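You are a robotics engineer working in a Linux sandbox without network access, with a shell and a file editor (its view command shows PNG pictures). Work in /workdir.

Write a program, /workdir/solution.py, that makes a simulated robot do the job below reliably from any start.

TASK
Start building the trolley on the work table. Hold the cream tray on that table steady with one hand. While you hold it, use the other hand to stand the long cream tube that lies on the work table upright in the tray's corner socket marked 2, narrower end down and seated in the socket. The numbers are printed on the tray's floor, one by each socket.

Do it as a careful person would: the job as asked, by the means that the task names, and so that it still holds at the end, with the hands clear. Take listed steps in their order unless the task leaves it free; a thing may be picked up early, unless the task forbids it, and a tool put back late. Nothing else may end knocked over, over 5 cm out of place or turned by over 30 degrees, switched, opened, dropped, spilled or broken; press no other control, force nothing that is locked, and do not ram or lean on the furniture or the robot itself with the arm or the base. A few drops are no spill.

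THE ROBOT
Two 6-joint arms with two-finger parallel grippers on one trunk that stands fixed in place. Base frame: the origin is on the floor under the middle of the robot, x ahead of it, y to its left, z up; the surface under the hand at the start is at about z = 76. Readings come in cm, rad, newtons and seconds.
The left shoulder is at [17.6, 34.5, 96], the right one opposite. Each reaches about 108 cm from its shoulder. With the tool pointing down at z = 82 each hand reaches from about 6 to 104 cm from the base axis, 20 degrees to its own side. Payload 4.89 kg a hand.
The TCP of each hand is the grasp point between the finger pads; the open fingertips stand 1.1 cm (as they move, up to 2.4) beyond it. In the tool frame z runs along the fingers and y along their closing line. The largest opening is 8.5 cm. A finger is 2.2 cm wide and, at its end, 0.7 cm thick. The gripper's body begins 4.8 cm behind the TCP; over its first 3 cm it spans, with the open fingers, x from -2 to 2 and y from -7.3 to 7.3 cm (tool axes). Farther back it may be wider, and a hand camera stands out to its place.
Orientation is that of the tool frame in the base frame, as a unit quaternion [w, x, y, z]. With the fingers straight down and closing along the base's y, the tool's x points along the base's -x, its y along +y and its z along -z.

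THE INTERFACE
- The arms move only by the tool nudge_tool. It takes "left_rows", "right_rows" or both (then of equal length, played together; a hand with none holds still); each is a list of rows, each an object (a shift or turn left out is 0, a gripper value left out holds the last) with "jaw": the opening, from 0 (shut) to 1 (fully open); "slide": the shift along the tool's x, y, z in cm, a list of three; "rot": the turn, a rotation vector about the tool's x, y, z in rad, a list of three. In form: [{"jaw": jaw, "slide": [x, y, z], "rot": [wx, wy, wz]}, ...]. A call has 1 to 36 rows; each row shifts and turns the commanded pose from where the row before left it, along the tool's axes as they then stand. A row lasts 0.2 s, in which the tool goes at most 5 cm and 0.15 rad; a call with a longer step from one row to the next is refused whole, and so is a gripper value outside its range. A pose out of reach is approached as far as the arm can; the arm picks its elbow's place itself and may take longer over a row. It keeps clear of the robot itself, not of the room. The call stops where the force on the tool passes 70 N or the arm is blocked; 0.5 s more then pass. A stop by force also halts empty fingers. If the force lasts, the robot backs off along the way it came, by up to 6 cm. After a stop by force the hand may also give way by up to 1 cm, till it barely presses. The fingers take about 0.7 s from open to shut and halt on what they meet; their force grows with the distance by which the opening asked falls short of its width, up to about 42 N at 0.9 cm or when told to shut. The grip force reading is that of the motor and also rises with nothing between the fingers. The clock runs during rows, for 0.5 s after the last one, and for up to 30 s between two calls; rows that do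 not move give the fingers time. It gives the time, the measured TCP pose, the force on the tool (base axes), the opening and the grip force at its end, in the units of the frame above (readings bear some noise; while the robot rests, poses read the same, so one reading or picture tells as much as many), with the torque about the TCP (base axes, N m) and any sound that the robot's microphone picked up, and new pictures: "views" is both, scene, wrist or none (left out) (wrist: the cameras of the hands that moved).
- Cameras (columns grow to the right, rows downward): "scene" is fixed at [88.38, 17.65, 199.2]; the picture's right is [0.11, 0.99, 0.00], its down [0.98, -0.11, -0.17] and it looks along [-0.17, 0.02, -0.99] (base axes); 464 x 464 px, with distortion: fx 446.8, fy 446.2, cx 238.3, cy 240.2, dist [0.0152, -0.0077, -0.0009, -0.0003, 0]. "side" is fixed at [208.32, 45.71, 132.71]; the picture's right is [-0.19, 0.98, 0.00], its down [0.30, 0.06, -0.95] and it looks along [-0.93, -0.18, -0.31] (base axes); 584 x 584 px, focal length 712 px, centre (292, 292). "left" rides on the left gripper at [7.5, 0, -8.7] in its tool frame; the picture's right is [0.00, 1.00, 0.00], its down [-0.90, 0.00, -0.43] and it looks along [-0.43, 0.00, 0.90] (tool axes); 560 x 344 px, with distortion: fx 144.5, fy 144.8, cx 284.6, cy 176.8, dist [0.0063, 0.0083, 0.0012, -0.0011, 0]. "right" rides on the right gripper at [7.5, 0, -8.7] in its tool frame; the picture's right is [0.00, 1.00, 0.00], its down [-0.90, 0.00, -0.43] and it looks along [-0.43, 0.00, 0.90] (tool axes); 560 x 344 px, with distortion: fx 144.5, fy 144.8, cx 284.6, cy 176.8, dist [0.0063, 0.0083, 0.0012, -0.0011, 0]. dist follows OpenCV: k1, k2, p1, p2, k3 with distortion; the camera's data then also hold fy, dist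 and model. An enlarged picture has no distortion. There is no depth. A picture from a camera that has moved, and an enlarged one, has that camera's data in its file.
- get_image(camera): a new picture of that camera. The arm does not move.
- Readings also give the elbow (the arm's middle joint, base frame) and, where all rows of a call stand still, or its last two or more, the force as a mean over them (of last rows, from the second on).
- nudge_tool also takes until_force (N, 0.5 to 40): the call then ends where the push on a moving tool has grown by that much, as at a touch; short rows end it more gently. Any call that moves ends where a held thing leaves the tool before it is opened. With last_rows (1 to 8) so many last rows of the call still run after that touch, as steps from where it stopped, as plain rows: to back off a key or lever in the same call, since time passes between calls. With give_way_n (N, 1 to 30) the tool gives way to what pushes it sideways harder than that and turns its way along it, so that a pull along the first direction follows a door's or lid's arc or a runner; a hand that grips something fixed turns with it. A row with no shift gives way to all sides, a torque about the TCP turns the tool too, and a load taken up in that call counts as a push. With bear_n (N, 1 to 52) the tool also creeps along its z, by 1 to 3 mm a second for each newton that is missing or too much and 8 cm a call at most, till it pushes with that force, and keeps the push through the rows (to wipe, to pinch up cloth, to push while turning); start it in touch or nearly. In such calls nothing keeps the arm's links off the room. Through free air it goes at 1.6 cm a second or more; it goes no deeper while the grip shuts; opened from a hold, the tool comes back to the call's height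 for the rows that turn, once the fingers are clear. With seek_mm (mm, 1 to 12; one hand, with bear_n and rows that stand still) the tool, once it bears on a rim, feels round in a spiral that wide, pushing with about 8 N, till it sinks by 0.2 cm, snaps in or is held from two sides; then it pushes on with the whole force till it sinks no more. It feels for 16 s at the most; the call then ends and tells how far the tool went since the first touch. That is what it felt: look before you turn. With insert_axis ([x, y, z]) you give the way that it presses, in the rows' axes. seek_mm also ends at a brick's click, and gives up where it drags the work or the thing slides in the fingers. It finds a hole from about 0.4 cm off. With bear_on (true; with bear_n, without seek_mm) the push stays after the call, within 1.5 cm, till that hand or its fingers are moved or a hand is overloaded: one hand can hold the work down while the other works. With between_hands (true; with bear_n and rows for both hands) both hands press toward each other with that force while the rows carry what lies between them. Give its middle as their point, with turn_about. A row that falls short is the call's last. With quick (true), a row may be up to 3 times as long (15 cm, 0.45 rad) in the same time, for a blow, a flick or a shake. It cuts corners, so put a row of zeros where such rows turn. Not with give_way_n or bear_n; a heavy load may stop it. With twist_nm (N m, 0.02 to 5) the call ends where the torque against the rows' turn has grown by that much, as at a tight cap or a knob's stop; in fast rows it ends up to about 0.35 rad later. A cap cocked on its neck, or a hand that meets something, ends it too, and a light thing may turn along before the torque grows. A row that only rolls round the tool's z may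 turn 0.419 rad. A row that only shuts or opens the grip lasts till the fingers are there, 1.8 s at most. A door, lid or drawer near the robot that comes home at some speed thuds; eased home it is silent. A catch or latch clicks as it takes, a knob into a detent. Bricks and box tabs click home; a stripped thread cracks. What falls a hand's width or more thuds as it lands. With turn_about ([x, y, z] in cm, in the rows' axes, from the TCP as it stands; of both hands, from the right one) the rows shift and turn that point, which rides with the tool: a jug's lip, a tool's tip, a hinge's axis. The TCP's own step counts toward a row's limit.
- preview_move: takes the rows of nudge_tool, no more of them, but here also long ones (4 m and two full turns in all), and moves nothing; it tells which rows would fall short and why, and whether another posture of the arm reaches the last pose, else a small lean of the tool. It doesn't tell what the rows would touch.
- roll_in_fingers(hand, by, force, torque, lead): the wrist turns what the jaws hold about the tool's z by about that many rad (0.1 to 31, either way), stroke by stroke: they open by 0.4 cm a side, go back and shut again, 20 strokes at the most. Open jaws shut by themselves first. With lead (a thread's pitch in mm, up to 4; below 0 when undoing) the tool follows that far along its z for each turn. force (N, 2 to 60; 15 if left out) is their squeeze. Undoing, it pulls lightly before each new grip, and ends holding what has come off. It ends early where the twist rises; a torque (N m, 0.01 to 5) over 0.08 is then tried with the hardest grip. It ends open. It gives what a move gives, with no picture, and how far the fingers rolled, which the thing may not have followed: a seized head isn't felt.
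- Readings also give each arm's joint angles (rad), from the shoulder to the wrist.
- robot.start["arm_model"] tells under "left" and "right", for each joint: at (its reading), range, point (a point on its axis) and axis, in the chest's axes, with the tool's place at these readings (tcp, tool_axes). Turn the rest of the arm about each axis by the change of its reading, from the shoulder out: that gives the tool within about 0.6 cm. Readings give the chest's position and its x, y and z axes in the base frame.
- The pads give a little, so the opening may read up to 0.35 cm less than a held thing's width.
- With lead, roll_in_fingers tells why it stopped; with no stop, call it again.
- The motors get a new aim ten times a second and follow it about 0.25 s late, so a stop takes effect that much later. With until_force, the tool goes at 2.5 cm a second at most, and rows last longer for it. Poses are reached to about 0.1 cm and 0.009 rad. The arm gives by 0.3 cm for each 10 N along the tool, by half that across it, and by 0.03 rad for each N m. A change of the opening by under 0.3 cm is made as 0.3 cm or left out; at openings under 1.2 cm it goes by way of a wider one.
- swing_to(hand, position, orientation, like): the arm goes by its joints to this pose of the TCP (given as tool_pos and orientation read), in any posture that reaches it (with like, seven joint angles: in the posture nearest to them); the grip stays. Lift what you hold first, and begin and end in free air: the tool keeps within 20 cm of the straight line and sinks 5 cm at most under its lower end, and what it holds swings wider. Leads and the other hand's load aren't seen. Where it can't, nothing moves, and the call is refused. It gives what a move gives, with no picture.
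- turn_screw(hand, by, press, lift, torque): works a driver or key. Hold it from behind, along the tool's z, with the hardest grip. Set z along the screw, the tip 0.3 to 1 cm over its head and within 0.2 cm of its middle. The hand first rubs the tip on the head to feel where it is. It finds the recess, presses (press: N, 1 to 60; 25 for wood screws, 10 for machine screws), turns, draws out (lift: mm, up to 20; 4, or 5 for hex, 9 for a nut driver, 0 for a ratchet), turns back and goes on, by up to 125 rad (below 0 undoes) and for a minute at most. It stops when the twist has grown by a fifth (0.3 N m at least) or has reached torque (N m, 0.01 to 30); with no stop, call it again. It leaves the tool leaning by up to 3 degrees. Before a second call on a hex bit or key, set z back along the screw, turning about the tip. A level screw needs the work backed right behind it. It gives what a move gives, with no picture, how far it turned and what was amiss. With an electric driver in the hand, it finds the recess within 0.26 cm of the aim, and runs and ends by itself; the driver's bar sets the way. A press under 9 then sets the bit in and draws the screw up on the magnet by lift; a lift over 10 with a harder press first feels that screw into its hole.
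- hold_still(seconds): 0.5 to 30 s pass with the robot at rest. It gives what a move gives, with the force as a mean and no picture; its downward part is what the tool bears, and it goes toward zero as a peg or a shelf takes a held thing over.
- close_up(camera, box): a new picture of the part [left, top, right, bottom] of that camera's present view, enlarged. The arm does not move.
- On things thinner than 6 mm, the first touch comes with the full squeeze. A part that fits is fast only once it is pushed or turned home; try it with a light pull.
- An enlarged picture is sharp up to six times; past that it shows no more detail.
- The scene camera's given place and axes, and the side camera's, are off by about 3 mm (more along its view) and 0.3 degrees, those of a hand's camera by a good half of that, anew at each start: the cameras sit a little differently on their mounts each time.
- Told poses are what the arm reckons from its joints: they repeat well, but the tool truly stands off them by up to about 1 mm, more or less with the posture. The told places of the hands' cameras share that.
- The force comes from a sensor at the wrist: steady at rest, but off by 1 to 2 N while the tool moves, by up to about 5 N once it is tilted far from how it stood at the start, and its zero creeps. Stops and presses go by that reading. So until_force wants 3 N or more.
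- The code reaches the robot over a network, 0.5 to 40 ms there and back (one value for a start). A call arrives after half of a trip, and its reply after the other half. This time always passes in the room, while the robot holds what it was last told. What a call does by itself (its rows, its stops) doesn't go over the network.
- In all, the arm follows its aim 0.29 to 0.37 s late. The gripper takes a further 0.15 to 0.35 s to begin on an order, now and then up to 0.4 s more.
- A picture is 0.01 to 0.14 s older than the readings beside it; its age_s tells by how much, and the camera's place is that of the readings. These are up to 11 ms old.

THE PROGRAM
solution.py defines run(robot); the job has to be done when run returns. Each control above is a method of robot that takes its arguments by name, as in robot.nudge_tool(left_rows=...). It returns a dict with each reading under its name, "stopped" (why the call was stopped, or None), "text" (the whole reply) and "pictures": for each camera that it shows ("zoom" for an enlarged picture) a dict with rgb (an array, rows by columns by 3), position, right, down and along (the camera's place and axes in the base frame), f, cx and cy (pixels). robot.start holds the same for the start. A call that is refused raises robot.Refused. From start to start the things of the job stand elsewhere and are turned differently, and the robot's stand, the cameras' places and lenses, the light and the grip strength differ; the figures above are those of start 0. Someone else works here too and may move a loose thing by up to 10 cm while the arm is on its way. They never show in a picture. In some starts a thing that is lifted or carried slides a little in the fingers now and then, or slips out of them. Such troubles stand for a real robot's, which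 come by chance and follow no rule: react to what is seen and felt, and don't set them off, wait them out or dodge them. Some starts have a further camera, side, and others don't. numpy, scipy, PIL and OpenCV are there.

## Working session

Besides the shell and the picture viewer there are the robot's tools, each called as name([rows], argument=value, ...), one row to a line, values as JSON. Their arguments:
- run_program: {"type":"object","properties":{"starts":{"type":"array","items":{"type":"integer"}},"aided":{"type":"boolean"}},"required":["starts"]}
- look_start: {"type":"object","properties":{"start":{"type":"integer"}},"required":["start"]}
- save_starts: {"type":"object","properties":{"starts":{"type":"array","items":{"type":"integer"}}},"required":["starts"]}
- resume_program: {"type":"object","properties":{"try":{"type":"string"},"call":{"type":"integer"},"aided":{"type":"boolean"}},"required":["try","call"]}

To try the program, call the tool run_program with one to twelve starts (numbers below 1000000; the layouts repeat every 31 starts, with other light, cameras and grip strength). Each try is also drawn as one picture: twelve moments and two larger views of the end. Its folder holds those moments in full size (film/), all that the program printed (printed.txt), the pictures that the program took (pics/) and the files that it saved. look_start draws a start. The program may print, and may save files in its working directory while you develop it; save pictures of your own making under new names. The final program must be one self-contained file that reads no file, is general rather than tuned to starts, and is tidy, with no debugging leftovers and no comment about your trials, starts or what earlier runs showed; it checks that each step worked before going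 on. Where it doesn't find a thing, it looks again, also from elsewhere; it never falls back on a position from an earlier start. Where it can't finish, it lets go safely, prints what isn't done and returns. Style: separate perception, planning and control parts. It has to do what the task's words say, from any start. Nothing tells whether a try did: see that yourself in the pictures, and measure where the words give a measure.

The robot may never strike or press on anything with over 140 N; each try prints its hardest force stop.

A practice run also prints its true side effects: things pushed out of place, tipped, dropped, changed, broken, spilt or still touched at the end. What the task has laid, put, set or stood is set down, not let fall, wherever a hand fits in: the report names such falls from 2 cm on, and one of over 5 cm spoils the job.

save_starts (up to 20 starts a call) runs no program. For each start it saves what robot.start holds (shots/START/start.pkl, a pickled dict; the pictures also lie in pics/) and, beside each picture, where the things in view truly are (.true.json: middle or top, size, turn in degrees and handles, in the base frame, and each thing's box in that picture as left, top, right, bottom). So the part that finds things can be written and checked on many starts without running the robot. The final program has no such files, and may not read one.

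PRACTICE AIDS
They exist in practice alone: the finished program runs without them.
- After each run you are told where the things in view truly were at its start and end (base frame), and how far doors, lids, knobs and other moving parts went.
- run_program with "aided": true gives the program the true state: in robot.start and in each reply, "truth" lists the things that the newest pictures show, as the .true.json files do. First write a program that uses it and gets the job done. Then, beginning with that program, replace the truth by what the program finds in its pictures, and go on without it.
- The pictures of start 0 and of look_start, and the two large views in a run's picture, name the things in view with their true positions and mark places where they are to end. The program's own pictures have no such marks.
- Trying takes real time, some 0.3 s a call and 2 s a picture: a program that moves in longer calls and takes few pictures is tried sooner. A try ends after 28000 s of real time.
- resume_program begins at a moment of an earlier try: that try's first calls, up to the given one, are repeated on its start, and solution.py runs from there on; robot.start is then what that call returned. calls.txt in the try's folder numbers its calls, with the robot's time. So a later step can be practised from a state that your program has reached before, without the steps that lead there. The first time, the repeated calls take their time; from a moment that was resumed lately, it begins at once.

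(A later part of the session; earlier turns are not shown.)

```bash
cd /workdir/dev; cat parts/30_planning.py
```

```text
# ======================================================================================
# Planning
# ======================================================================================

REAL_JOINTS = [0, 1, 3, 4, 5, 6]
JOINT_LEVERS = [3, 3, 2, 1.3, 1.3, 0.7]         # how much each joint moves the links beyond it
DETOUR_SHARES = [1, 0.6, 0.8, 0.6, 0.4, 0.6]    # how much each joint takes part in a detour
CAMERA_IN_TOOL = np.array([7.5, 0.0, -8.7])
GRIP_LEAN = np.radians(30)      # the fingers lean toward the tip, so the hand's camera sees it
GRIP_FROM_TIP = 12.0
GRIP_ABOVE_AXIS = 1.0
LOOK_HEIGHT = 9.0
HOVER = 3.2                     # the tip's height over the rim while the socket is measured
WAITING_TILTS = ((np.radians(15), 0.0), (0.0, 0.6))     # each with its cost
LEAVING_COST = 3.0              # for carrying the tube out over the tray's wall
NARROW_OPENING = 5.0
FINGERTIPS_ON_TOP = 3.4         # this far above a grip, the shut fingers touch the tube's top
TRUNK_POLE = capsule([-2.0, 0.0, 80.0], [-2.0, 0.0, 175.0], 6.0)[None]


def by_cost(option):
    return option[0]


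def other_hand(hand):
    return HANDS[1 - HANDS.index(hand)]


class Arm:
    """Closed-form kinematics of one arm, elbow up, and a capsule model of its links."""

    def __init__(self, start, hand):
        model = start["arm_model"][hand]
        points = np.array(model["point"])[REAL_JOINTS] + start["chest position"]
        axes = np.array(model["axis"])[REAL_JOINTS]
        tcp = np.array(model["tcp"]) + start["chest position"]
        self.side = np.sign(axes[0, 2])
        self.base = points[0]
        self.upper = np.linalg.norm(np.cross(points[2] - points[1], axes[1]))
        self.fore = np.linalg.norm(np.cross(points[3] - points[2], axes[1]))
        self.offset = (points[4] - points[0]) @ axes[1]
        self.wrist = abs((points[5] - points[4]) @ axes[4])
        self.hand = abs((tcp - points[4]) @ axes[5])
        self.limits = np.array(model["range"])[REAL_JOINTS] + [0.1, -0.1]
        self.limits[2, 0] = 0.22
        self.limits[4] = (0.45, np.pi - 0.45)

    def _chain(self, q):
        """The tool's pose, the elbow, the wrist, the elbow's axis and the wrist link's way."""
        out = level(self.side * q[0])
        across = level(self.side * q[0] + np.pi / 2)
        elbow = self.base + self.upper * (np.sin(q[1]) * out + np.cos(q[1]) * UP)
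        bend = q[1] + q[2]
        wrist = elbow + self.fore * (np.sin(bend) * out + np.cos(bend) * UP)
        pitch = bend - q[3]
        link = np.cos(pitch) * out - np.sin(pitch) * UP
        normal = np.sin(pitch) * out + np.cos(pitch) * UP
        z = -np.sin(q[4]) * normal + self.side * np.cos(q[4]) * across
        beside = -np.sin(q[4]) * across - self.side * np.cos(q[4]) * normal
        x = -np.cos(q[5]) * link - self.side * np.sin(q[5]) * beside
        y = self.side * np.sin(q[5]) * link - np.cos(q[5]) * beside
        place = wrist + self.offset * across + self.wrist * link + self.hand * z
        return Pose(place, np.column_stack([x, y, z])), elbow, wrist, across, link

    def pose(self, q):
        return self._chain(q)[0]

    def joints(self, pose):
        """The joint angles for a pose, or None where it is out of reach."""
        x, z = pose.axes[:, 0], pose.axes[:, 2]
        centre = pose.place - self.hand * z - self.base
        radius = np.hypot(centre[0], centre[1])
        if radius < abs(self.offset) + 8:
            return None
        swing = azimuth(centre) - np.arcsin(self.offset / radius)
        out, across = level(swing), level(swing + np.pi / 2)
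        size = np.hypot(z @ out, z[2])
        if size < 0.2:
            return None
        link = (z @ out * UP - z[2] * out) / size
        wrist = centre - self.wrist * link
        forward, height = wrist @ out, wrist[2]
        cosine = ((forward ** 2 + height ** 2 - self.upper ** 2 - self.fore ** 2)
                  / (2 * self.upper * self.fore))
        if abs(cosine) > 1:
            return None
        elbow = np.arccos(cosine)
        shoulder = (np.arctan2(forward, height)
                    - np.arctan2(self.fore * np.sin(elbow), self.upper + self.fore * cosine))
        pitch = shoulder + elbow - np.arctan2(-link[2], link @ out)
        beside = (z @ across * z - across) / size
        q = np.array([self.side * swing, shoulder, elbow, (pitch + 1.3) % (2 * np.pi) - 1.3,
                      np.arctan2(size, self.side * z @ across),
                      np.arctan2(-self.side * x @ beside, -x @ link)])
        return q if np.all((q >= self.limits[:, 0]) & (q <= self.limits[:, 1])) else None

    def strain(self, q):
        """A cost that grows as the arm is stretched or its joints near their ends."""
        span = np.sqrt(self.upper ** 2 + self.fore ** 2 + 2 * self.upper * self.fore * np.cos(q[2]))
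        spare = self.upper + self.fore - span
        return (4 / (spare + 0.5) + 0.6 * (q[4] - np.pi / 2) ** 2 + 0.03 * abs(q[5])
                + 3 * max(0, abs(q[5]) - 2.6) + 3 * max(0, q[2] - 2.4))

    def body(self, q, jaws=FULL_OPENING):
        """Capsules from the shoulder out; the last three are the camera and the fingers."""
        pose, elbow, wrist, across, link = self._chain(q)
        inward = self.side * across
        _, y, z = pose.axes.T
        tcp, bend = pose.place, wrist + self.offset * across
        camera = tcp + pose.axes @ CAMERA_IN_TOOL
        root, tip = (jaws / 2 + 1.25) * y, (jaws / 2 + 0.35) * y
        ends = tcp + (1.8 - 1.2 * (jaws / FULL_OPENING) ** 3) * z   # shut fingers reach farther
        return np.array([
            capsule(self.base, self.base + 15 * inward, 7.0),
            capsule(self.base + 13.8 * inward, elbow + 13.8 * inward, 6.0),
            capsule(elbow, elbow + 16 * inward, 6.5),
            capsule(elbow, wrist, 5.0),
            capsule(wrist - 2 * inward, bend, 4.5),
            capsule(bend - 2 * link, bend + self.wrist * link, 4.5),
            capsule(tcp - (self.hand + 2) * z, tcp - 10 * z, 4.3),
            capsule(tcp - 6 * z - 5 * y, tcp - 6 * z + 5 * y, 2.4),
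            capsule(camera - y, camera + y, 2.6),
            capsule(tcp - 4 * z - root, ends - tip, 1.1),
            capsule(tcp - 4 * z + root, ends + tip, 1.1)])

    @property
    def park(self):
        """A posture beside the work, out of the other arm's way and the cameras' view."""
        return np.array([-0.85, -0.25, 1.95, 1.70, np.pi / 2, -0.3])


def lowest(capsules):
    return float((np.minimum(capsules[:, 2], capsules[:, 5]) - capsules[:, 6]).min())


def leaning_axes(along, approach, lean):
    """Tool axes with the camera toward along and the fingers leaning that way from approach."""
    x = np.cos(lean) * along - np.sin(lean) * approach
    z = np.sin(lean) * along + np.cos(lean) * approach
    return np.column_stack([x, np.cross(z, x), z])


@dataclass(frozen=True, eq=False)
class Grip:
    """A way to take the tube: where, how far leaning, the camera to which end, how wide open.

    With a skew, the hand stands turned against the tube, which the jaws swing in as they shut.
    """
    from_tip: float
    lean: float
    camera_to: int = 1
    jaws: float = FULL_OPENING
    skew: float = 0.0

    def pose(self, tube):
        approach = unit(tube.heading[2] * tube.heading - UP)
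        along = turn_matrix(self.skew * approach) @ tube.heading
        return Pose(tube.at(self.from_tip) - GRIP_ABOVE_AXIS * approach,
                    leaning_axes(self.camera_to * along, approach, self.lean))

    @property
    def shut(self):
        return replace(self, skew=0.0)

    @property
    def held(self):
        """The tube in the tool's frame."""
        tube = lying_tube(np.zeros(3), 0.0)
        return tube.seen_from(self.shut.pose(tube))


STANDING_GRIP = Grip(GRIP_FROM_TIP, GRIP_LEAN)


@dataclass(frozen=True, eq=False)
class Misgrip:
    """A grip that didn't get the tube, and isn't to be repeated."""
    hand: str
    jaws: float
    pose: Pose

    def is_like(self, hand, jaws, pose):
        return ((hand, jaws) == (self.hand, self.jaws)
                and np.linalg.norm(pose.place - self.pose.place) < 2
                and pose.axes[:, 0] @ self.pose.axes[:, 0] > 0.9)


def moving_grips():
    """Grips for moving the tube on the table, each with a cost for being awkward."""
    jaws_and_skews = ((FULL_OPENING, 0.0), (NARROW_OPENING, 0.0),
                      (FULL_OPENING, 0.22), (FULL_OPENING, -0.22))
    for from_end, lean, camera_to, (jaws, skew) in itertools.product(
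            np.arange(8.0, 30.0, 3.0), (30, 42, 52, 20, 0, -20), (1, -1), jaws_and_skews):
        from_tip = from_end if camera_to > 0 else TUBE_LENGTH - from_end
        cost = ((from_end - 16) ** 2 / 30 + abs(lean - 30) / 20 + (FULL_OPENING - jaws) / 7
                + 5 * abs(skew))
        yield Grip(from_tip, np.radians(lean), camera_to, jaws, skew), cost


@dataclass(frozen=True, eq=False)
class Hold:
    """A way to hold the tray, in the tray's own axes."""
    local: Pose

    def pose(self, tray):
        return Pose(tray.outward(self.local.place), tray.axes @ self.local.axes)


@dataclass(frozen=True, eq=False)
class Roles:
    """Which hand stands the tube, from which side, and how the other holds the tray."""
    stander: str
    facing: float
    waiting_tilt: float
    hold: Hold
    cost: float

    @property
    def holder(self):
        return other_hand(self.stander)


def standing_pose(held, tip, facing):
    """The tool pose that has the held tube upright with its tip at this place."""
    axes = leaning_axes(-UP, level(facing), GRIP_LEAN)
    axes = turn_onto(axes @ held.heading, -UP) @ axes
    return Pose(tip - axes @ held.tip, axes)


def tilted_pose(held, tip, facing, toward, tilt):
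    """The same, but with the tube's upper end tilted toward a direction."""
    return standing_pose(held, tip, facing).turned(turn_matrix(tilt * np.cross(UP, toward)), tip)


def waiting_pose(held, tray, facing, tilt):
    """The tool pose that has the tube near the socket, leaning in over the tray."""
    inward = unit(tray.middle - tray.socket)
    return tilted_pose(held, tray.socket + 4 * UP + 6 * inward, facing, inward, tilt)


def feeling_offset(touches):
    """Where to aim beside the mouth's middle after so many touches on its rim: on a spiral."""
    return 0.14 * np.sqrt(max(0, touches - 1)) * level(2.4 * touches)


def backing_off(facing):
    """The shift that takes the opened fingers away from the standing tube."""
    return 3 * UP - 9 * level(facing)


def lookout_pose(base, target):
    """A pose high over the table from which the hand's camera sees the area around a target."""
    forward = level(azimuth(target - base))
    reach = np.clip((target - base) @ forward - 15, 35, 75)
    return Pose(np.r_[(base + reach * forward)[:2], TABLE_Z + 42],
                leaning_axes(-forward, -UP, np.radians(-20)))


def table_places(near, tray, room):
    """Ways to lay the tube on bare table, each with a cost for crowding."""
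    for dx, dy in itertools.product(np.arange(-55, 56, 5.0), repeat=2):
        if room.around(near.middle + [dx, dy, 0]) < 5:
            continue
        for angle in np.radians(np.arange(0, 360, 15)):
            laid = lying_tube(near.middle + [dx, dy, 0], angle)
            points = laid.points()
            space = min(room.around(points).min(), tray.distance_outside(points).min())
            if space >= 5:
                yield laid, 0.03 * max(0, 12 - space) ** 2


def tray_places(tray):
    """Ways to lay the tube on the tray's floor, each with a cost for crowding."""
    for x, y, angle in grid_of((9, 3), (4, 2), (np.pi, np.pi / 18)):
        laid = lying_tube(tray.outward([x, y, 0]), angle)
        space = -tray.distance_outside(laid.points()).max() - WALL_OUTSIDE
        if space >= 4:
            yield tray.resting(laid), 0.1 * max(0, 7 - space) ** 2


def free_places(near, tray, room):
    """Ways to lay the tube down, with their costs. A tube in the tray rather stays there."""
    places = list(table_places(near, tray, room))
    if tray.distance_outside(near.middle) < 0:
        places = [(laid, cost + LEAVING_COST) for laid, cost in places] + list(tray_places(tray))
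    return [(laid, cost + 0.025 * level_distance(laid.middle, near.middle)
             + 0.15 * angle_between(laid.heading, near.heading)) for laid, cost in places]


def wall_holds():
    """Grips on the tray's walls with some wall in the camera's view, and a cost for leaning."""
    for axis, sign in itertools.product((0, 1), (1, -1)):
        normal, along = sign * np.eye(3)[axis], np.eye(3)[1 - axis]
        span = SOCKET_GRID[1 - axis] - 6.0
        for offset, camera_to, lean, tilt in itertools.product(
                np.linspace(-span, span, 7), (1, -1), (-15, 0, 15, 25, 35, 45, 52), (0, 6, 12)):
            if SOCKET_GRID[1 - axis] - camera_to * offset < 10 + 0.2 * lean:
                continue
            place = normal * (SOCKET_GRID[axis] + WALL_MIDDLE) + along * offset - 0.7 * UP
            approach = -np.cos(np.radians(tilt)) * UP - np.sin(np.radians(tilt)) * normal
            axes = leaning_axes(camera_to * along, approach, np.radians(lean))
            yield Hold(Pose(place, axes)), abs(lean) / 60 + tilt / 3


class Planner:
    """Chooses grips, places and collision-free routes for the two arms."""

    def __init__(self, start):
        self.arms = {hand: Arm(start, hand) for hand in HANDS}
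        self.fixtures = {other_hand(hand): np.vstack([arm.body(arm.park), TRUNK_POLE])
                         for hand, arm in self.arms.items()}
        self.random = np.random.default_rng(0)
        self.misgrips = []

    def reach(self, hand, poses):
        """Joint angles for poses that follow one another closely, or None if one fails."""
        chain = []
        for pose in poses:
            q = self.arms[hand].joints(pose)
            if q is None or (chain and abs(q[5] - chain[-1][5]) > 2.0):
                return None
            chain.append(q)
        return chain

    def _strain(self, hand, chain):
        return max(self.arms[hand].strain(q) for q in chain)

    def standing_chain(self, hand, tray, facing, tilt):
        """Joint angles with the tube seated, hovering, waiting, and let go of."""
        seated = standing_pose(STANDING_GRIP.held, tray.socket - SPIGOT_LENGTH * UP, facing)
        return self.reach(hand, [seated, seated.shifted(7 * UP),
                                 waiting_pose(STANDING_GRIP.held, tray, facing, tilt),
                                 seated.shifted(backing_off(facing))])

    def roles(self, tray, stander):
        """The best way for this hand to stand the tube while the other holds, or None."""
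        holder = other_hand(stander)
        arm, holder_arm = self.arms[stander], self.arms[holder]
        stands = []
        facings = azimuth(tray.socket - arm.base) + np.radians(np.arange(-70, 71, 7))
        for facing, (tilt, cost) in itertools.product(facings, WAITING_TILTS):
            chain = self.standing_chain(stander, tray, facing, tilt)
            if chain:
                body = np.vstack([arm.body(q) for q in chain] + [
                    STANDING_GRIP.held.carried_by(arm.pose(q)).body() for q in chain[1:3]])
                stands.append((cost + self._strain(stander, chain), facing, tilt, body))
        if not stands:
            return None
        holds = []
        for hold, cost in wall_holds():
            pose = hold.pose(tray)
            chain = self.reach(holder, [pose, pose.shifted(LOOK_HEIGHT * UP)])
            if chain and np.linalg.norm(pose.place - tray.socket) > 15:
                holds.append((cost + self._strain(holder, chain), hold, chain))
        best = None
        for hold_cost, hold, chain in sorted(holds, key=by_cost):
            if best and hold_cost + min(entry[0] for entry in stands) >= best.cost:
                break
            bodies = [holder_arm.body(q) for q in chain]
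            if lowest(bodies[0][:-2]) < RIM_Z - 0.3:
                continue
            for stand_cost, facing, tilt, body in stands:
                if best and hold_cost + stand_cost >= best.cost:
                    continue
                gap = capsule_gap(np.vstack(bodies), body)
                cost = hold_cost + stand_cost + 0.25 * max(0, 12 - gap)
                if gap > 3 and (best is None or cost < best.cost):
                    best = Roles(stander, facing, tilt, hold, cost)
        return best

    def raising_poses(self, hand, held, tray, facing):
        """A lying and an upright pose between which the tube is raised; none if out of reach.

        They lie so that the tray would catch the tube, which rolls far on the bare table.
        """
        ahead = level(facing)
        waiting = held.carried_by(waiting_pose(held, tray, facing, 0.0)).tip
        options, shifts = [], np.arange(-21, 22, 3)
        for dx, dy, tilt in itertools.product(shifts, shifts, (80, 65, 50)):
            spot = tray.middle + [dx, dy, 3.0]
            outside = tray.distance_outside(spot + np.array([[0], [12], [24]]) * ahead)
            poses = [tilted_pose(held, spot - 6 * ahead + 2 * UP, facing, ahead, np.radians(tilt)),
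                     standing_pose(held, spot, facing)]
            options.append((np.maximum(outside + [8, 10, 4], 0).sum() + (80 - tilt) / 5
                            + 0.25 * np.linalg.norm(spot - waiting), poses))
        for _, poses in sorted(options, key=by_cost):
            chain = self.reach(hand, poses)
            if chain and self._strain(hand, chain) < 2.5 and all(
                    self._gaps(hand, q, self.fixtures[hand], held).min() > 2 for q in chain):
                return poses
        return []

    def grip_cost(self, hand, grip, tube, tray):
        """The cost of taking or laying the tube with this grip, or None if it can't be done."""
        pose = grip.pose(tube)
        chain = self.reach(hand, [pose, pose.shifted(LOOK_HEIGHT * UP)])
        if chain is None:
            return None
        for jaws in np.linspace(grip.jaws, min(grip.jaws, 2 * TUBE_RADIUS), 3):
            body = self.arms[hand].body(chain[0], jaws)
            if lowest(body[:-2]) < RIM_Z - 1.0 or capsule_gap(body[4:], tray.walls()) < -0.5:
                return None
        if self._gaps(hand, chain[1], self.fixtures[hand], grip.held)[[0, 1, 3, 4]].min() < 2.0:
            return None
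        if any(misgrip.is_like(hand, grip.jaws, pose) for misgrip in self.misgrips):
            return None
        return self._strain(hand, chain)

    def standing_grip(self, hand, tube, tray):
        """The grip with which this hand takes the tube to stand it, or None."""
        for jaws in (FULL_OPENING, NARROW_OPENING):
            grip = replace(STANDING_GRIP, jaws=jaws)
            if self.grip_cost(hand, grip, tube, tray) is not None:
                return grip
        return None

    def lay_place(self, hand, grip, near, tray, room):
        """The best free place for this hand to lay the tube down, or None."""
        options = [(cost + strain, laid) for laid, cost in free_places(near, tray, room)
                   if (strain := self.grip_cost(hand, grip, laid, tray)) is not None]
        return min(options, key=by_cost)[1] if options else None

    def relay(self, tube, tray, room, stander):
        """A hand, grip and free place to lay the tube so that stander can take it, or None."""
        takes = [(cost + strain, hand, grip) for hand in HANDS for grip, cost in moving_grips()
                 if (strain := self.grip_cost(hand, grip, tube, tray)) is not None]
        places = [(cost + strain, laid) for laid, cost in free_places(tube, tray, room)
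                  if (strain := self.grip_cost(stander, STANDING_GRIP, laid, tray)) is not None]
        takes = sorted(takes, key=by_cost)[:60]
        best, best_cost = None, np.inf
        for place_cost, laid in sorted(places, key=by_cost):
            for take_cost, hand, grip in takes:
                if place_cost + take_cost >= best_cost:
                    break
                lay_cost = self.grip_cost(hand, grip.shut, laid, tray)
                if lay_cost is None:
                    continue
                rolls = [self.arms[hand].joints(pose)[5]
                         for pose in (grip.pose(tube), grip.shut.pose(laid))]
                cost = place_cost + take_cost + lay_cost + 0.2 * abs(rolls[1] - rolls[0])
                if cost < best_cost:
                    best, best_cost = (hand, grip, laid), cost
        return best

    def roll(self, tube, tray, room):
        """A hand, how to set its shut fingers on the tube, and the way to roll it free; or None."""
        raised = Tube(tube.tip + FINGERTIPS_ON_TOP * UP, tube.heading)
        grips = [(replace(grip, jaws=0.0), cost) for grip, cost in moving_grips()]
        options = [(cost + strain, hand, grip) for hand in HANDS for grip, cost in grips
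                   if (strain := self.grip_cost(hand, grip, raised, tray)) is not None]
        if not options:
            return None

        def space(direction):
            points = tube.points() + 5 * direction
            outside = tray.distance_outside(points)
            return np.where(outside > 0, np.minimum(outside, room.around(points)),
                            -outside - WALL_OUTSIDE).mean()

        sideways = level(azimuth(tube.heading) + np.pi / 2)
        return *min(options, key=by_cost)[1:], max(sideways, -sideways, key=space)

    def is_stuck(self, tube):
        """Whether several grips have failed on the tube where it lies."""
        places = [misgrip.pose.place for misgrip in self.misgrips]
        return sum(capsule_gap(tube.body(), capsule(at, at, 0)[None]) < 1 for at in places) >= 3

    def _gaps(self, hand, q, obstacles, held):
        """A posture's gaps to the obstacles, to the arm itself, and to the height of the rim."""
        arm = self.arms[hand]
        body = arm.body(q)
        gaps = [capsule_gap(body[2:], obstacles), capsule_gap(body[6:], body[[0, 1, 3]]) + 1.5,
                lowest(body[2:]) - RIM_Z]
        if held is None:
            return np.array(gaps)
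        load = held.carried_by(arm.pose(q)).body()
        return np.array(gaps + [capsule_gap(load, obstacles), capsule_gap(load, body[:4]),
                                lowest(load) - RIM_Z])

    def route(self, hand, start, goal, obstacles, held=None):
        """Joint waypoints from start to goal that keep above the tray and clear of obstacles."""
        arm = self.arms[hand]
        obstacles = np.vstack([obstacles, TRUNK_POLE])
        at_goal = self._gaps(hand, goal, obstacles, held)
        if at_goal[::3].min() < 0.5:
            raise Trouble(f"something is where the {hand} arm should go")
        least = np.minimum(np.minimum(at_goal, self._gaps(hand, start, obstacles, held)), 2.5) - 0.3

        def is_clear(points):
                count = int(np.abs((b - a) * JOINT_LEVERS).sum() / 0.15) + 2
                if any((self._gaps(hand, q, obstacles, held) < least).any()
                       for q in np.linspace(a, b, count)):
                    return False
            return True

        def raised(q, height):
            lifted = arm.joints(arm.pose(q).shifted(height * UP))
            return lifted if lifted is not None else q - [0, height / 90, 0, 0, 0, 0]

        def candidates():
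            """Low arches for a held tube, then straight and raised ways, then detours by chance."""
            for arch, long_way in itertools.product((0, 2, 4, 7) if held else (), (False, True)):
                chain = self.reach(hand, arm.pose(start).sweep_to(arm.pose(goal), arch, long_way))
                if chain and np.abs(np.diff(chain, axis=0)).max() < 0.35:
                    yield chain
            yield [start, goal]
            for height in (4, 8, 14, 22):
                yield [start, raised((start + goal) / 2, height), goal]
                yield [start, raised(start, height), raised(goal, height), goal]
            for spread in np.linspace(0.1, 0.8, 300):
                shares = np.sort(self.random.random((self.random.integers(1, 3), 1)), axis=0)
                detours = self.random.normal(0, spread, (len(shares), 6)) * DETOUR_SHARES
                between = np.clip(start + (goal - start) * shares + detours, *arm.limits.T)
                yield [start, *between, goal]

        for points in candidates():
            if is_clear(points):
                return points
        raise Trouble(f"no clear route for the {hand} arm")

    def poses_along(self, hand, waypoints, stride, twist):
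        """Tool poses along joint waypoints, one for each row, starting and ending gently."""
        arm = self.arms[hand]
        postures = np.vstack([np.linspace(a, b, int(np.abs(b - a).max() / 0.05) + 2)
                              for a, b in zip(waypoints, waypoints[1:])])
        poses = [arm.pose(q) for q in postures]
        steps = np.linalg.norm([a.step_to(b) for a, b in zip(poses, poses[1:])], axis=2)
        rows = np.r_[0, np.cumsum((steps / [stride, twist]).max(1) + 1e-6)]
        count = int(rows[-1]) + 3
        speeds = np.minimum(np.minimum(np.arange(count) + 1, count - np.arange(count)), 2.5)
        times = np.cumsum(speeds) / speeds.sum() * rows[-1]
        joints = [np.interp(times, rows, joint) for joint in postures.T]
        return [arm.pose(q) for q in np.transpose(joints)]
```

```bash
cd /workdir/dev; cat parts/40_control.py parts/50_job.py
```

```text
# ======================================================================================
# Control
# ======================================================================================

MAX_ROWS = 36


class Driver:
    """Turns poses into calls of the robot and keeps its newest readings."""

    def __init__(self, robot):
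        self.robot = robot
        self.readings = robot.start

    def pose(self, hand):
        w, x, y, z = self.readings[f"{hand}_orientation"]
        return Pose(np.array(self.readings[f"{hand}_tool_pos"]),
                    Rotation.from_quat([x, y, z, w]).as_matrix())

    def joints(self, hand):
        return np.array(self.readings[f"{hand}_joint angles"])[REAL_JOINTS]

    def opening(self, hand):
        return self.readings[f"{hand}_grip_width"]

    def force(self, hand):
        return np.array(self.readings[f"{hand}_wrist_force"])

    def _nudge(self, **arguments):
        self.readings = self.robot.nudge_tool(**arguments)
        return self.readings["stopped"]

    def _rows(self, hand, poses):
        steps = (a.step_to(b) for a, b in zip([self.pose(hand), *poses], poses))
        return [{"slide": shift.tolist(), "rot": turn.tolist()} for shift, turn in steps]

    def follow(self, paths, **options):
        """Runs each hand through its poses; gives the reason if that was stopped."""
        for first in range(0, max(map(len, paths.values())), MAX_ROWS):
            rows = {f"{hand}_rows": self._rows(hand, poses[first:first + MAX_ROWS])
                    for hand, poses in paths.items() if len(poses) > first}
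            count = max(map(len, rows.values()))
            stopped = self._nudge(**{name: some + [{}] * (count - len(some))
                                     for name, some in rows.items()}, **options)
            if stopped:
                return stopped
        return None

    def straight(self, hand, goal, stride=1.5, **options):
        return self.follow({hand: self.pose(hand).line_to(goal, stride)}, **options)

    def set_jaws(self, hand, opening):
        self._nudge(**{f"{hand}_rows": [{"jaw": opening / FULL_OPENING}, {}, {}]})

    def rest(self, seconds=0.5):
        self.readings = self.robot.hold_still(seconds=seconds)


# ======================================================================================
# The job
# ======================================================================================

ROUNDS = 50
DEAD_ENDS = 3                   # so many in a row end the job
RELAY_COST = 3.0                # for having to move the tube before it can be stood
CARRYING_PACE = (3.0, 0.1)      # the longest shift and turn of one row
EMPTY_PACE = (4.0, 0.12)
TUBE_OPENINGS = (3.3, 3.8)      # what the jaws read with the tube well between them
LOOSE_OPENINGS = (2.0, 8.0)     # and with the tube between them in any way
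WALL_OPENINGS = (1.0, 2.6)
SEATING_FORCES = (22, 31, 40)
LONGEST_SLIDE = 8.0             # how far the upright tube can sink in the fingers before it lands


class Job:
    """The steps of the task. Each checks its result and raises Trouble where it isn't right."""

    def __init__(self, robot):
        self.refused = robot.Refused
        self.driver = Driver(robot)
        self.eyes = Eyes(robot, self.driver.pose)
        self.planner = Planner(robot.start)
        self.tray = self.tube = self.room = None
        self.carrier = self.grip = self.held = None
        self.standing, self.seated = None, False

    # ---- Moving ---------------------------------------------------------------------------

    def travel(self, hand, goal):
        """Takes a hand along a clear route to a pose or to joint angles."""
        arms, driver, other = self.planner.arms, self.driver, other_hand(hand)
        posture = arms[hand].joints(goal) if isinstance(goal, Pose) else goal
        if posture is None:
            raise Trouble(f"the {hand} hand can't reach its goal")
        if np.abs(posture - driver.joints(hand)).max() < 0.02:
            return
        obstacles = [arms[other].body(driver.joints(other))]
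        if self.carrier == other:
            obstacles.append(self.held.carried_by(driver.pose(other)).body())
        if self.standing:
            obstacles.append(self.standing.body())
        held = self.held if self.carrier == hand else None
        route = self.planner.route(hand, driver.joints(hand), posture, np.vstack(obstacles), held)
        poses = self.planner.poses_along(hand, route, *(CARRYING_PACE if held else EMPTY_PACE))
        stopped = driver.follow({hand: poses})
        if stopped or np.linalg.norm(driver.pose(hand).place - poses[-1].place) > 1.5:
            raise Trouble(f"the {hand} hand didn't arrive: {stopped or 'it fell short'}")

    def slide(self, hand, goal, stride=1.5, **options):
        """Takes a hand straight to a pose on a way that should be free."""
        if self.planner.arms[hand].joints(goal) is None:
            raise Trouble(f"the {hand} hand can't reach its goal")
        stopped = self.driver.straight(hand, goal, stride, **options)
        if stopped:
            raise Trouble(f"the {hand} hand was stopped: {stopped}")

    def rise(self, hand, height):
        """Lifts a hand straight up, if it is lower than that, as far as the arm reaches."""
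        pose = self.driver.pose(hand)
        for lift in np.arange(height - pose.place[2], 0.5, -1.0):
            if self.planner.arms[hand].joints(pose.shifted(lift * UP)) is not None:
                return self.slide(hand, pose.shifted(lift * UP))

    def retire(self, hand):
        """Opens an empty hand, lifts it clear of the tray, and parks it."""
        if self.driver.opening(hand) < NARROW_OPENING - 0.5:
            self.driver.set_jaws(hand, NARROW_OPENING)
        self.rise(hand, RIM_Z + 7)
        self.travel(hand, self.planner.arms[hand].park)

    def withdraw(self):
        """Lets go of the tray, lays down what is still held, and parks both arms."""
        if self.carrier:
            self.driver.set_jaws(self.carrier, 0)
            if self.driver.opening(self.carrier) > LOOSE_OPENINGS[0]:
                with contextlib.suppress(Trouble):
                    self.retire(other_hand(self.carrier))
                self.put_back()
            self.carrier = None
        first, second = sorted(HANDS, key=self.driver.opening)
        try:
            self.retire(first)
        except Trouble:
            first, second = second, first
            self.retire(first)
        self.retire(second)

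    # ---- Looking --------------------------------------------------------------------------

    def views(self):
        """Views of the table: the fixed camera's twice, then the hands' from above."""
        yield self.eyes.look("scene")
        self.driver.rest(2.0)
        yield self.eyes.look("scene")
        scene = self.eyes.lens("scene").pose
        middle = on_sight_line(scene.place, scene.place + scene.axes[:, 2], TABLE_Z)
        for shift, hand in itertools.product((0, -20, 20), HANDS):
            lookout = lookout_pose(self.planner.arms[hand].base, middle + [shift, 0, 0])
            try:
                self.travel(hand, lookout)
            except Trouble:
                continue
            yield self.eyes.look(hand)
            self.retire(hand)

    def survey(self):
        """Finds the tray, its wanted socket and the lying tube."""
        tray = None
        for view in self.views():
            tray = tray or self.eyes.find_tray(view, self.tray)
            found = tray and self.eyes.find_tube(view, tray)
            if found:
                self.tray, (self.tube, self.room), self.standing = tray, found, None
                return self.withdraw()
        raise DeadEnd("the tube wasn't found" if tray else "the tray's socket wasn't found")

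    def check_grip(self, openings=TUBE_OPENINGS):
        opening = self.driver.opening(self.carrier)
        if not openings[0] < opening < openings[1]:
            raise Trouble(f"the {self.carrier} jaws read {opening:.1f} cm, not the tube's width")

    def measure_held(self):
        """Checks that the tube is still well in the fingers, and finds how it sits there."""
        hand = self.carrier
        self.check_grip()
        held = self.eyes.tube_in(hand, self.held)
        if held is None:
            self.held = Tube(self.held.at(-LONGEST_SLIDE), self.held.heading)
            self.grip = replace(self.grip, from_tip=self.grip.from_tip + LONGEST_SLIDE / 2)
            raise Trouble(f"the tube's tip isn't seen from the {hand} hand")
        self.held, meant = held, self.grip.held
        along = held.tip @ held.heading - self.grip.from_tip
        deeper = held.at(held.tip @ held.heading)[2] - meant.at(meant.tip @ meant.heading)[2]
        if angle_between(held.heading, meant.heading) > 0.36 or abs(along) > 4.5 or deeper > 1.0:
            raise Trouble(f"the tube has slid too far in the {hand} hand")

    # ---- Handling the tube ----------------------------------------------------------------

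    def see_tube(self, hand, with_ends=True):
        seen = self.eyes.tube_under(hand, self.tube, self.tray, with_ends)
        if seen is None:
            raise Trouble("the tube is no longer where it was seen")
        return seen

    def reach_for(self, hand, grip):
        """Puts the open fingers round the lying tube, looking again at each height on the way."""
        for height in (3.5, 0.0):
            self.tube = self.see_tube(hand)
            self.slide(hand, grip.pose(self.tube).shifted(height * UP), 0.5, until_force=8)
        seen = self.see_tube(hand, with_ends=False)
        if np.linalg.norm(seen.at(grip.from_tip) - self.tube.at(grip.from_tip)) > 1.0:
            raise Trouble("the tube has moved between the fingers")

    def take(self, hand, grip):
        """Picks the lying tube up. The grip counts as a misgrip until the jaws have the tube."""
        self.driver.set_jaws(hand, grip.jaws)
        self.planner.misgrips.append(Misgrip(hand, grip.jaws, grip.pose(self.tube)))
        self.travel(hand, grip.pose(self.tube).shifted(LOOK_HEIGHT * UP))
        self.reach_for(hand, grip)
        if grip.skew:
            self.tube = grip.held.carried_by(self.driver.pose(hand))
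        self.carrier, self.grip = hand, grip.shut
        self.held = self.tube.seen_from(self.driver.pose(hand))
        self.driver.set_jaws(hand, 0)
        self.check_grip()
        self.planner.misgrips.clear()
        self.slide(hand, self.driver.pose(hand).shifted(LOOK_HEIGHT * UP))
        self.check_grip()

    def roll(self, hand, grip, direction):
        """Rolls the tube away from what it lies against, in strokes of the shut fingertips."""
        self.planner.misgrips.clear()
        self.driver.set_jaws(hand, 0)
        self.travel(hand, grip.pose(self.tube).shifted(LOOK_HEIGHT * UP))
        on_top = grip.pose(self.see_tube(hand)).shifted(FINGERTIPS_ON_TOP * UP)
        for offset in (-0.4, 1.0, 2.4):
            start = on_top.shifted(offset * direction)
            self.slide(hand, start.shifted(1.5 * UP), 0.5, until_force=6)
            if not self.driver.straight(hand, start.shifted(-2.2 * UP), 0.15, until_force=4):
                break
            pressing = self.driver.pose(hand).shifted(-0.2 * UP)
            stroke = pressing.line_to(pressing.shifted(2.8 * direction), 0.3)
            self.driver.follow({hand: [pressing, *stroke]})
            self.rise(hand, start.place[2] + 1.5)
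        self.rise(hand, RIM_Z + 7)

    def lift_clear(self):
        """Lifts the held tube until all of it is above the tray's rim."""
        pose = self.driver.pose(self.carrier)
        hanging = pose.place[2] - lowest(self.held.carried_by(pose).body())
        self.rise(self.carrier, RIM_Z + 3 + hanging)

    def lay(self, place):
        """Sets the held tube down by touch, and lets go of it."""
        hand, pose = self.carrier, self.grip.pose(place)
        now = self.driver.pose(hand)
        if level_distance(now.place, pose.place) > 1.5 or now.axes[:, 0] @ pose.axes[:, 0] < 0.995:
            self.lift_clear()
            self.travel(hand, pose.shifted(LOOK_HEIGHT * UP))
        self.driver.straight(hand, pose.shifted(0.8 * UP), 0.5, until_force=6)
        self.check_grip(LOOSE_OPENINGS)
        self.driver.straight(hand, pose.shifted(-0.3 * UP), 0.2, until_force=5)
        self.driver.set_jaws(hand, self.grip.jaws)
        self.carrier = None

    def put_back(self):
        """Lays the held tube where it lay if the hand is still there, or else at a free place."""
        hand, pose = self.carrier, self.driver.pose(self.carrier)
        if level_distance(pose.place, self.grip.pose(self.tube).place) < 1.5:
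            return self.lay(self.tube)
        self.tray = self.eyes.find_tray(self.eyes.look("scene"), self.tray) or self.tray
        if self.held.carried_by(pose).heading[2] < -0.8:
            self.lift_clear()
            facing = azimuth(pose.axes[:, 2])
            for lowered in self.planner.raising_poses(hand, self.held, self.tray, facing)[::-1]:
                with contextlib.suppress(Trouble):
                    self.travel(hand, lowered)
                self.check_grip(LOOSE_OPENINGS)
        near = self.held.carried_by(self.driver.pose(hand))
        self.lay(self.planner.lay_place(hand, self.grip, near, self.tray, self.room) or self.tube)

    # ---- Holding the tray -----------------------------------------------------------------

    def hold_tray(self, roles):
        """Grips a wall of the tray; gives the tray as it was last seen."""
        hand = roles.holder
        self.driver.set_jaws(hand, NARROW_OPENING)
        self.travel(hand, roles.hold.pose(self.tray).shifted(LOOK_HEIGHT * UP))
        tray = (self.eyes.tray_under(hand, self.tray)
                or self.eyes.find_tray(self.eyes.look("scene"), self.tray))
        if tray is None or tray.distance_to(self.tray) > 3.0:
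            raise Trouble("the tray is no longer where it was seen")
        for height in (3.5, 0.0):
            self.slide(hand, roles.hold.pose(tray).shifted(height * UP), 0.5, until_force=8)
        self.driver.set_jaws(hand, 0)
        self.check_hold(hand)
        return tray

    def check_hold(self, hand):
        if not WALL_OPENINGS[0] < self.driver.opening(hand) < WALL_OPENINGS[1]:
            raise Trouble(f"the {hand} hand hasn't got the tray's wall")

    # ---- Standing the tube ----------------------------------------------------------------

    def tip(self):
        return self.held.carried_by(self.driver.pose(self.carrier)).tip

    def is_caught(self, lift):
        """Lifts the upright tube with a light pull; tells whether the socket holds it back."""
        goal = self.driver.pose(self.carrier).shifted(lift * UP)
        return lift > 0.3 and bool(self.driver.straight(self.carrier, goal, 0.25, until_force=4.5))

    def lower(self, mouth, facing):
        """Lowers the tip till it is resisted; tells whether it is in the socket, not on its rim."""
        hand = self.carrier
        for _ in range(3):
            self.slide(hand, standing_pose(self.held, mouth + 0.6 * UP, facing), 0.5)
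            if level_distance(self.tip(), mouth) < 0.05:
                break
        past_home = standing_pose(self.held, mouth - (SPIGOT_LENGTH + 1.2) * UP, facing)
        resisted = self.driver.straight(hand, past_home, 0.15, until_force=6)
        self.check_grip()
        if not resisted:
            raise Trouble("the tube's tip meets nothing where the socket should be")
        return mouth[2] - self.tip()[2] > 0.6

    def learn_from_rim(self, mouth):
        """A tip that rests on the rim is at its height: moves it there along the sight line."""
        pose, eye = self.driver.pose(self.carrier), self.eyes.lens(self.carrier).pose.place
        tube = self.held.carried_by(pose)
        edge = tube.tip + SPIGOT_RADIUS * level(azimuth(eye - tube.tip))
        tip = tube.tip + on_sight_line(eye, edge, mouth[2]) - edge
        self.held = Tube(tip, unit(tip - tube.at(self.grip.from_tip))).seen_from(pose)

    def enter(self, socket, roles):
        """Guides the tip into the socket until its push fit resists; gives the mouth's place."""
        hand, touches = self.carrier, 0
        for _ in range(12):
            if self.is_caught(socket[2] + HOVER - self.tip()[2]):
                return socket
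            self.slide(hand, standing_pose(self.held, socket + HOVER * UP, roles.facing), 1.0)
            self.check_hold(roles.holder)
            mouth, tip_is_there = self.eyes.mouth_and_tip(hand, socket, self.held)
            if not tip_is_there:
                if mouth is None and self.is_caught(1.2):
                    return socket
                self.measure_held()
            elif mouth is not None and level_distance(mouth, socket) < 0.6:
                if self.lower(mouth + feeling_offset(touches), roles.facing):
                    return mouth
                self.learn_from_rim(mouth)
                touches += 1
            socket = socket if mouth is None else mouth
        raise Trouble("the tube doesn't enter the socket")

    def press_home(self, mouth):
        """Presses the tube down, harder each time, until no gap is seen or it yields no more."""
        hand = self.carrier
        for force in SEATING_FORCES:
            before = self.driver.pose(hand)
            self.driver.straight(hand, before.shifted(-2.4 * UP), 0.1, until_force=force)
            self.check_grip()
            sunk = before.place[2] - self.driver.pose(hand).place[2]
            if self.eyes.is_seated(hand, mouth) or (force > SEATING_FORCES[0] and sunk < 0.06):
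                return True
        return False

    def stand(self, roles, grip):
        """Takes the tube, holds the tray, seats the tube, and lets go of the tube first."""
        hand = roles.stander
        self.take(hand, grip)
        self.measure_held()
        for pose in self.planner.raising_poses(hand, self.held, self.tray, roles.facing):
            self.travel(hand, pose)
        self.travel(hand, waiting_pose(self.held, self.tray, roles.facing, roles.waiting_tilt))
        self.measure_held()
        tray = self.hold_tray(roles)
        mouth = self.enter(tray.socket, roles)
        self.seated = self.press_home(mouth)
        self.driver.set_jaws(hand, FULL_OPENING)
        self.carrier, self.standing = None, Tube(mouth - SPIGOT_LENGTH * UP, -UP)
        self.slide(hand, self.driver.pose(hand).shifted(backing_off(roles.facing)), 1.0)

    # ---- The whole ------------------------------------------------------------------------

    def ways(self):
        """The hands' possible roles, best first, each with its grip if it can take the tube now."""
        options = []
        for hand in HANDS:
            roles = self.planner.roles(self.tray, hand)
            if roles:
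                grip = self.planner.standing_grip(hand, self.tube, self.tray)
                options.append((roles.cost + (0 if grip else RELAY_COST), roles, grip))
        if not options:
            raise DeadEnd("the arms can't reach both the socket and a wall of the tray")
        return [option[1:] for option in sorted(options, key=by_cost)]

    def work(self):
        """Stands the tube, or first moves it to where the hand that must stand it can take it."""
        if not self.planner.is_stuck(self.tube):
            for roles, grip in self.ways():
                if grip:
                    return self.stand(roles, grip)
                relay = self.planner.relay(self.tube, self.tray, self.room, roles.stander)
                if relay:
                    hand, grip, place = relay
                    self.take(hand, grip)
                    return self.lay(place)
        roll = self.planner.roll(self.tube, self.tray, self.room)
        if roll is None:
            raise DeadEnd("neither hand can reach the tube")
        return self.roll(*roll)

    def set_down_here(self):
        """Sets the held tube down plumb or level, whichever is nearer, and draws the hand out."""
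        hand, driver = self.carrier, self.driver
        tube = self.held.carried_by(driver.pose(hand))
        heading = -UP if tube.heading[2] < -0.7 else level(azimuth(tube.heading))
        pose = driver.pose(hand).turned(turn_onto(tube.heading, heading), tube.tip)
        for goal in (pose, pose.shifted((TABLE_Z + 2 - pose.place[2]) * UP)):
            driver.straight(hand, goal, 0.5, until_force=5)
        driver.set_jaws(hand, FULL_OPENING)
        pose = driver.pose(hand)
        self.carrier, self.standing = None, self.held.carried_by(pose)
        driver.straight(hand, pose.shifted(-10 * pose.axes[:, 2]), 1.0, until_force=8)

    def give_up(self):
        """Leaves the tube resting somewhere, and the hands open and parked."""
        with contextlib.suppress(Trouble, self.refused):
            self.withdraw()
        with contextlib.suppress(Trouble, self.refused):
            if self.carrier:
                self.set_down_here()
            self.withdraw()

    def run(self):
        """Works in rounds, each from parked arms and a new look; gives what isn't done, or None."""
        dead_ends = 0
        for _ in range(ROUNDS):
            try:
                self.withdraw()
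                if self.standing and self.eyes.is_standing(self.standing):
                    return None if self.seated else "the tube stands in the socket, but not home"
                self.survey()
                self.work()
            except (Trouble, self.refused) as trouble:
                print(f"Trouble: {trouble}.")
                dead_ends = dead_ends + 1 if isinstance(trouble, DeadEnd) else 0
                if dead_ends == DEAD_ENDS:
                    break
        self.give_up()
        return "the tube isn't seen standing in the socket"


def run(robot):
    missing = Job(robot).run()
    if missing:
        print(f"Not done: {missing}.")
    else:
        print(f"The tube stands seated in socket {WANTED_SOCKET}.")
```

```bash
cd /workdir; ls runs | tail -12; tail -70 runs/034_start30/log.txt | cut -c1-220
```

```text
033_start221
033_start222
033_start223
033_start224
034_start0
034_start10
034_start19
034_start23
034_start25
034_start30
034_start5
034_start9
    # pic 101 left f=719
    refine -> Fit(Tube([88.28 54.42 78.87],[0.707 0.707 0.   ]) body=44/88:1.02 spigot=2/12:1.76 collar=6/12:1.01 tip=2/5:1.21 butt=0/11:2.00)
    refine -> Fit(Tube([87.66 54.17 79.69],[0.695 0.717 0.048]) body=44/88:1.01 spigot=3/12:1.70 collar=6/12:1.02 tip=1/4:1.36 butt=0/11:2.00)
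    # pic 102 left f=691
    refine -> Fit(Tube([80.54 46.71 78.92],[0.707 0.707 0.001]) body=44/88:1.02 spigot=0/12:2.00 collar=6/12:0.99 tip=1/11:1.83 butt=4/11:1.39)
    refine -> Fit(Tube([77.18 44.09 80.54],[0.682 0.725 0.095]) body=44/88:1.02 spigot=0/12:2.00 collar=3/11:1.49 tip=0/11:2.00 butt=6/7:0.61)
    # pic 103 left f=519
    refine -> Fit(Tube([57.78 24.19 78.68],[-0.609  0.784 -0.119]) body=16/88:1.70 spigot=2/12:1.70 collar=4/7:1.15 tip=7/11:1.08 butt=0/1:1.33)
    refine -> Fit(Tube([57.27 23.18 81.95],[-0.651  0.756  0.072]) body=11/88:1.77 spigot=3/12:1.50 collar=10/12:0.73 tip=6/11:1.01 butt=6/11:1.28)
    # pic 104 left f=470
    refine -> Fit(Tube([53.42 22.01 82.08],[-0.707  0.707  0.012]) body=38/88:1.25 spigot=2/12:1.67 collar=10/12:0.88 tip=6/11:0.91 butt=11/11:0.37)
    refine -> Fit(Tube([53.66 21.67 82.02],[-0.711  0.703  0.021]) body=44/88:1.04 spigot=3/12:1.53 collar=10/12:0.80 tip=7/11:0.93 butt=11/11:0.31)
    # pic 105 left f=798
    refine -> Fit(Tube([93.29 42.03 79.12],[0.768 0.641 0.   ]) body=83/88:0.29 spigot=1/12:1.87 collar=4/12:1.43 tip=7/11:0.85 butt=9/11:0.49)
    refine -> Fit(Tube([93.26 44.14 82.4 ],[0.687 0.7   0.194]) body=64/88:0.69 spigot=0/12:2.00 collar=6/12:1.16 tip=0/11:2.00 butt=6/11:1.07)
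    refine -> Fit(Tube([93.49 44.1  82.04],[0.688 0.699 0.193]) body=66/88:0.70 spigot=0/12:1.96 collar=7/12:1.22 tip=1/11:1.85 butt=6/11:1.06)
    refine -> Fit(Tube([70.18 20.29 75.3 ],[-0.688 -0.699 -0.194]) body=63/88:0.70 spigot=5/12:1.15 collar=0/12:2.00 tip=6/11:1.17 butt=1/11:1.83)
  find_tube -> None
  | t=345.0 left n=14 [41.4, 62.03, 107.97] F=[0.4, 0.3, 0.0] w=8.52 g=0.1 
  | t=349.7 right n=20 [47.86, 2.34, 118.12] F=[-0.2, -0.5, -1.7] w=8.48 g=0.0 
  # pic 106 right f=144
    # pic 107 right f=525
    refine -> Fit(Tube([97.53 15.05 78.82],[ 0.752  0.648 -0.121]) body=50/88:0.98 spigot=6/12:0.99 collar=0/12:2.00 tip=0/7:1.92 butt=0/11:2.00)
    refine -> Fit(Tube([101.59  16.46  75.74],[ 0.786  0.559 -0.264]) body=57/88:0.81 spigot=6/12:1.19 collar=5/12:1.31 tip=0/5:2.00 butt=2/11:1.49)
    # pic 108 right f=530
    refine -> Fit(Tube([100.35  17.52  78.34],[ 0.751  0.649 -0.121]) body=57/87:0.80 spigot=5/5:0.54 collar=1/12:1.89 tip=0/0:2.00 butt=3/11:1.63)
    refine -> Fit(Tube([101.9   17.03  76.01],[ 0.782  0.573 -0.244]) body=53/88:0.83 spigot=6/12:1.09 collar=5/12:1.27 tip=0/2:2.00 butt=4/11:1.45)
    # pic 109 right f=542
    refine -> Fit(Tube([96.94 14.59 78.94],[ 0.75   0.652 -0.116]) body=47/88:1.02 spigot=6/12:1.18 collar=0/12:2.00 tip=1/11:1.80 butt=0/11:2.00)
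    refine -> Fit(Tube([100.99  15.42  75.22],[ 0.792  0.533 -0.299]) body=52/88:0.89 spigot=3/12:1.35 collar=5/12:1.49 tip=0/11:2.00 butt=3/11:1.52)
    # pic 110 right f=664
    refine -> Fit(Tube([102.1   22.91  78.83],[ 0.645  0.765 -0.001]) body=24/73:1.48 spigot=0/0:2.00 collar=6/12:1.29 tip=0/0:2.00 butt=6/11:1.14)
    refine -> Fit(Tube([101.08  24.63  81.55],[0.546 0.823 0.16 ]) body=22/67:1.45 spigot=0/0:2.00 collar=6/12:1.17 tip=0/0:2.00 butt=6/11:1.19)
    # pic 111 right f=931
    refine -> Fit(Tube([17.26 74.26 77.74],[-0.997  0.073 -0.002]) body=15/60:1.57 spigot=8/12:0.78 collar=0/0:2.00 tip=1/11:1.82 butt=0/0:2.00)
    refine -> Fit(Tube([17.16 74.26 77.74],[-0.997  0.072 -0.003]) body=18/60:1.56 spigot=7/12:0.93 collar=0/0:2.00 tip=2/11:1.74 butt=0/0:2.00)
  find_tube -> None
  | t=359.4 right n=20 [41.28, -61.95, 107.66] F=[-0.7, -0.1, -0.5] w=8.48 g=0.1 
  | t=363.7 left n=18 [77.63, 19.6, 118.04] F=[-0.5, 0.2, 0.4] w=8.52 g=0.0 
  # pic 112 left f=144
    # pic 113 left f=730
    refine -> Fit(Tube([115.67  34.08  78.93],[ 0.708  0.706 -0.001]) body=46/88:0.96 spigot=0/12:2.00 collar=8/12:0.68 tip=9/11:0.76 butt=0/11:2.00)
    refine -> Fit(Tube([115.22  34.33  79.74],[0.688 0.724 0.042]) body=51/88:0.94 spigot=1/12:1.80 collar=9/12:0.56 tip=6/11:1.08 butt=1/11:1.83)
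    # pic 114 left f=410
    refine -> Fit(Tube([88.23 55.87 81.89],[-0.767  0.635  0.094]) body=66/88:0.74 spigot=2/12:1.67 collar=6/12:1.07 tip=4/11:1.42 butt=0/11:1.94)
    refine -> Fit(Tube([90.09 51.68 83.6 ],[-0.822  0.528  0.212]) body=70/88:0.59 spigot=6/12:1.09 collar=6/12:1.07 tip=6/11:0.94 butt=5/11:1.05)
    refine -> Fit(Tube([90.07 51.66 83.64],[-0.821  0.53   0.211]) body=71/88:0.60 spigot=6/12:1.09 collar=6/12:1.08 tip=6/11:0.94 butt=6/11:0.98)
    refine -> Fit(Tube([117.88  33.4   76.74],[ 0.821 -0.531 -0.21 ]) body=71/88:0.61 spigot=2/12:1.64 collar=12/12:0.16 tip=6/11:0.98 butt=6/11:1.06)
  find_tube -> None
  | t=371.2 left n=18 [41.43, 62.02, 107.78] F=[0.1, 0.5, 0.7] w=8.52 g=0.0 
  | t=376.1 right n=21 [70.29, -3.49, 118.3] F=[-0.6, -1.0, -2.1] w=8.48 g=0.1 
  # pic 115 right f=144
    # pic 116 right f=484
    refine -> Fit(Tube([94.44 38.13 78.85],[ 0.762  0.647 -0.001]) body=42/88:1.10 spigot=3/12:1.60 collar=3/12:1.72 tip=0/11:2.00 butt=0/11:2.00)
    refine -> Fit(Tube([91.47 34.48 81.19],[0.787 0.601 0.138]) body=36/88:1.23 spigot=0/12:1.75 collar=0/12:2.00 tip=0/11:1.99 butt=5/11:1.19)
    # pic 117 right f=513
    refine -> Fit(Tube([102.76  21.29  78.92],[ 0.704  0.71  -0.001]) body=45/88:0.98 spigot=2/12:1.55 collar=3/12:1.53 tip=2/11:1.76 butt=8/11:0.83)
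    refine -> Fit(Tube([102.63  21.79  80.94],[0.679 0.724 0.121]) body=47/88:0.96 spigot=4/12:1.36 collar=2/12:1.61 tip=0/11:2.00 butt=7/11:0.99)
    # pic 118 right f=524
    refine -> Fit(Tube([58.1  21.31 78.42],[-0.649  0.753 -0.11 ]) body=32/88:1.45 spigot=6/12:1.03 collar=3/12:1.53 tip=8/11:0.87 butt=3/11:1.66)
    refine -> Fit(Tube([58.96 22.27 74.97],[-0.561  0.768 -0.31 ]) body=36/88:1.36 spigot=8/12:0.75 collar=1/12:1.82 tip=5/11:1.35 butt=5/11:1.33)
    # pic 119 right f=487
    refine -> Fit(Tube([55.21 21.06 82.27],[-0.727  0.679  0.103]) body=32/88:1.41 spigot=2/12:1.73 collar=8/12:0.94 tip=1/11:1.78 butt=1/11:1.76)
    refine -> Fit(Tube([56.1  18.85 83.96],[-0.746  0.63   0.214]) body=44/88:1.20 spigot=3/12:1.34 collar=5/12:1.21 tip=4/11:1.50 butt=7/11:0.84)
  find_tube -> None
  | t=385.1 right n=20 [41.52, -62.06, 107.79] F=[-0.8, 0.7, -1.1] w=8.48 g=0.1 
Trouble: the tube wasn't found.
withdraw 
withdraw 
Not done: the tube isn't seen standing in the socket.
```

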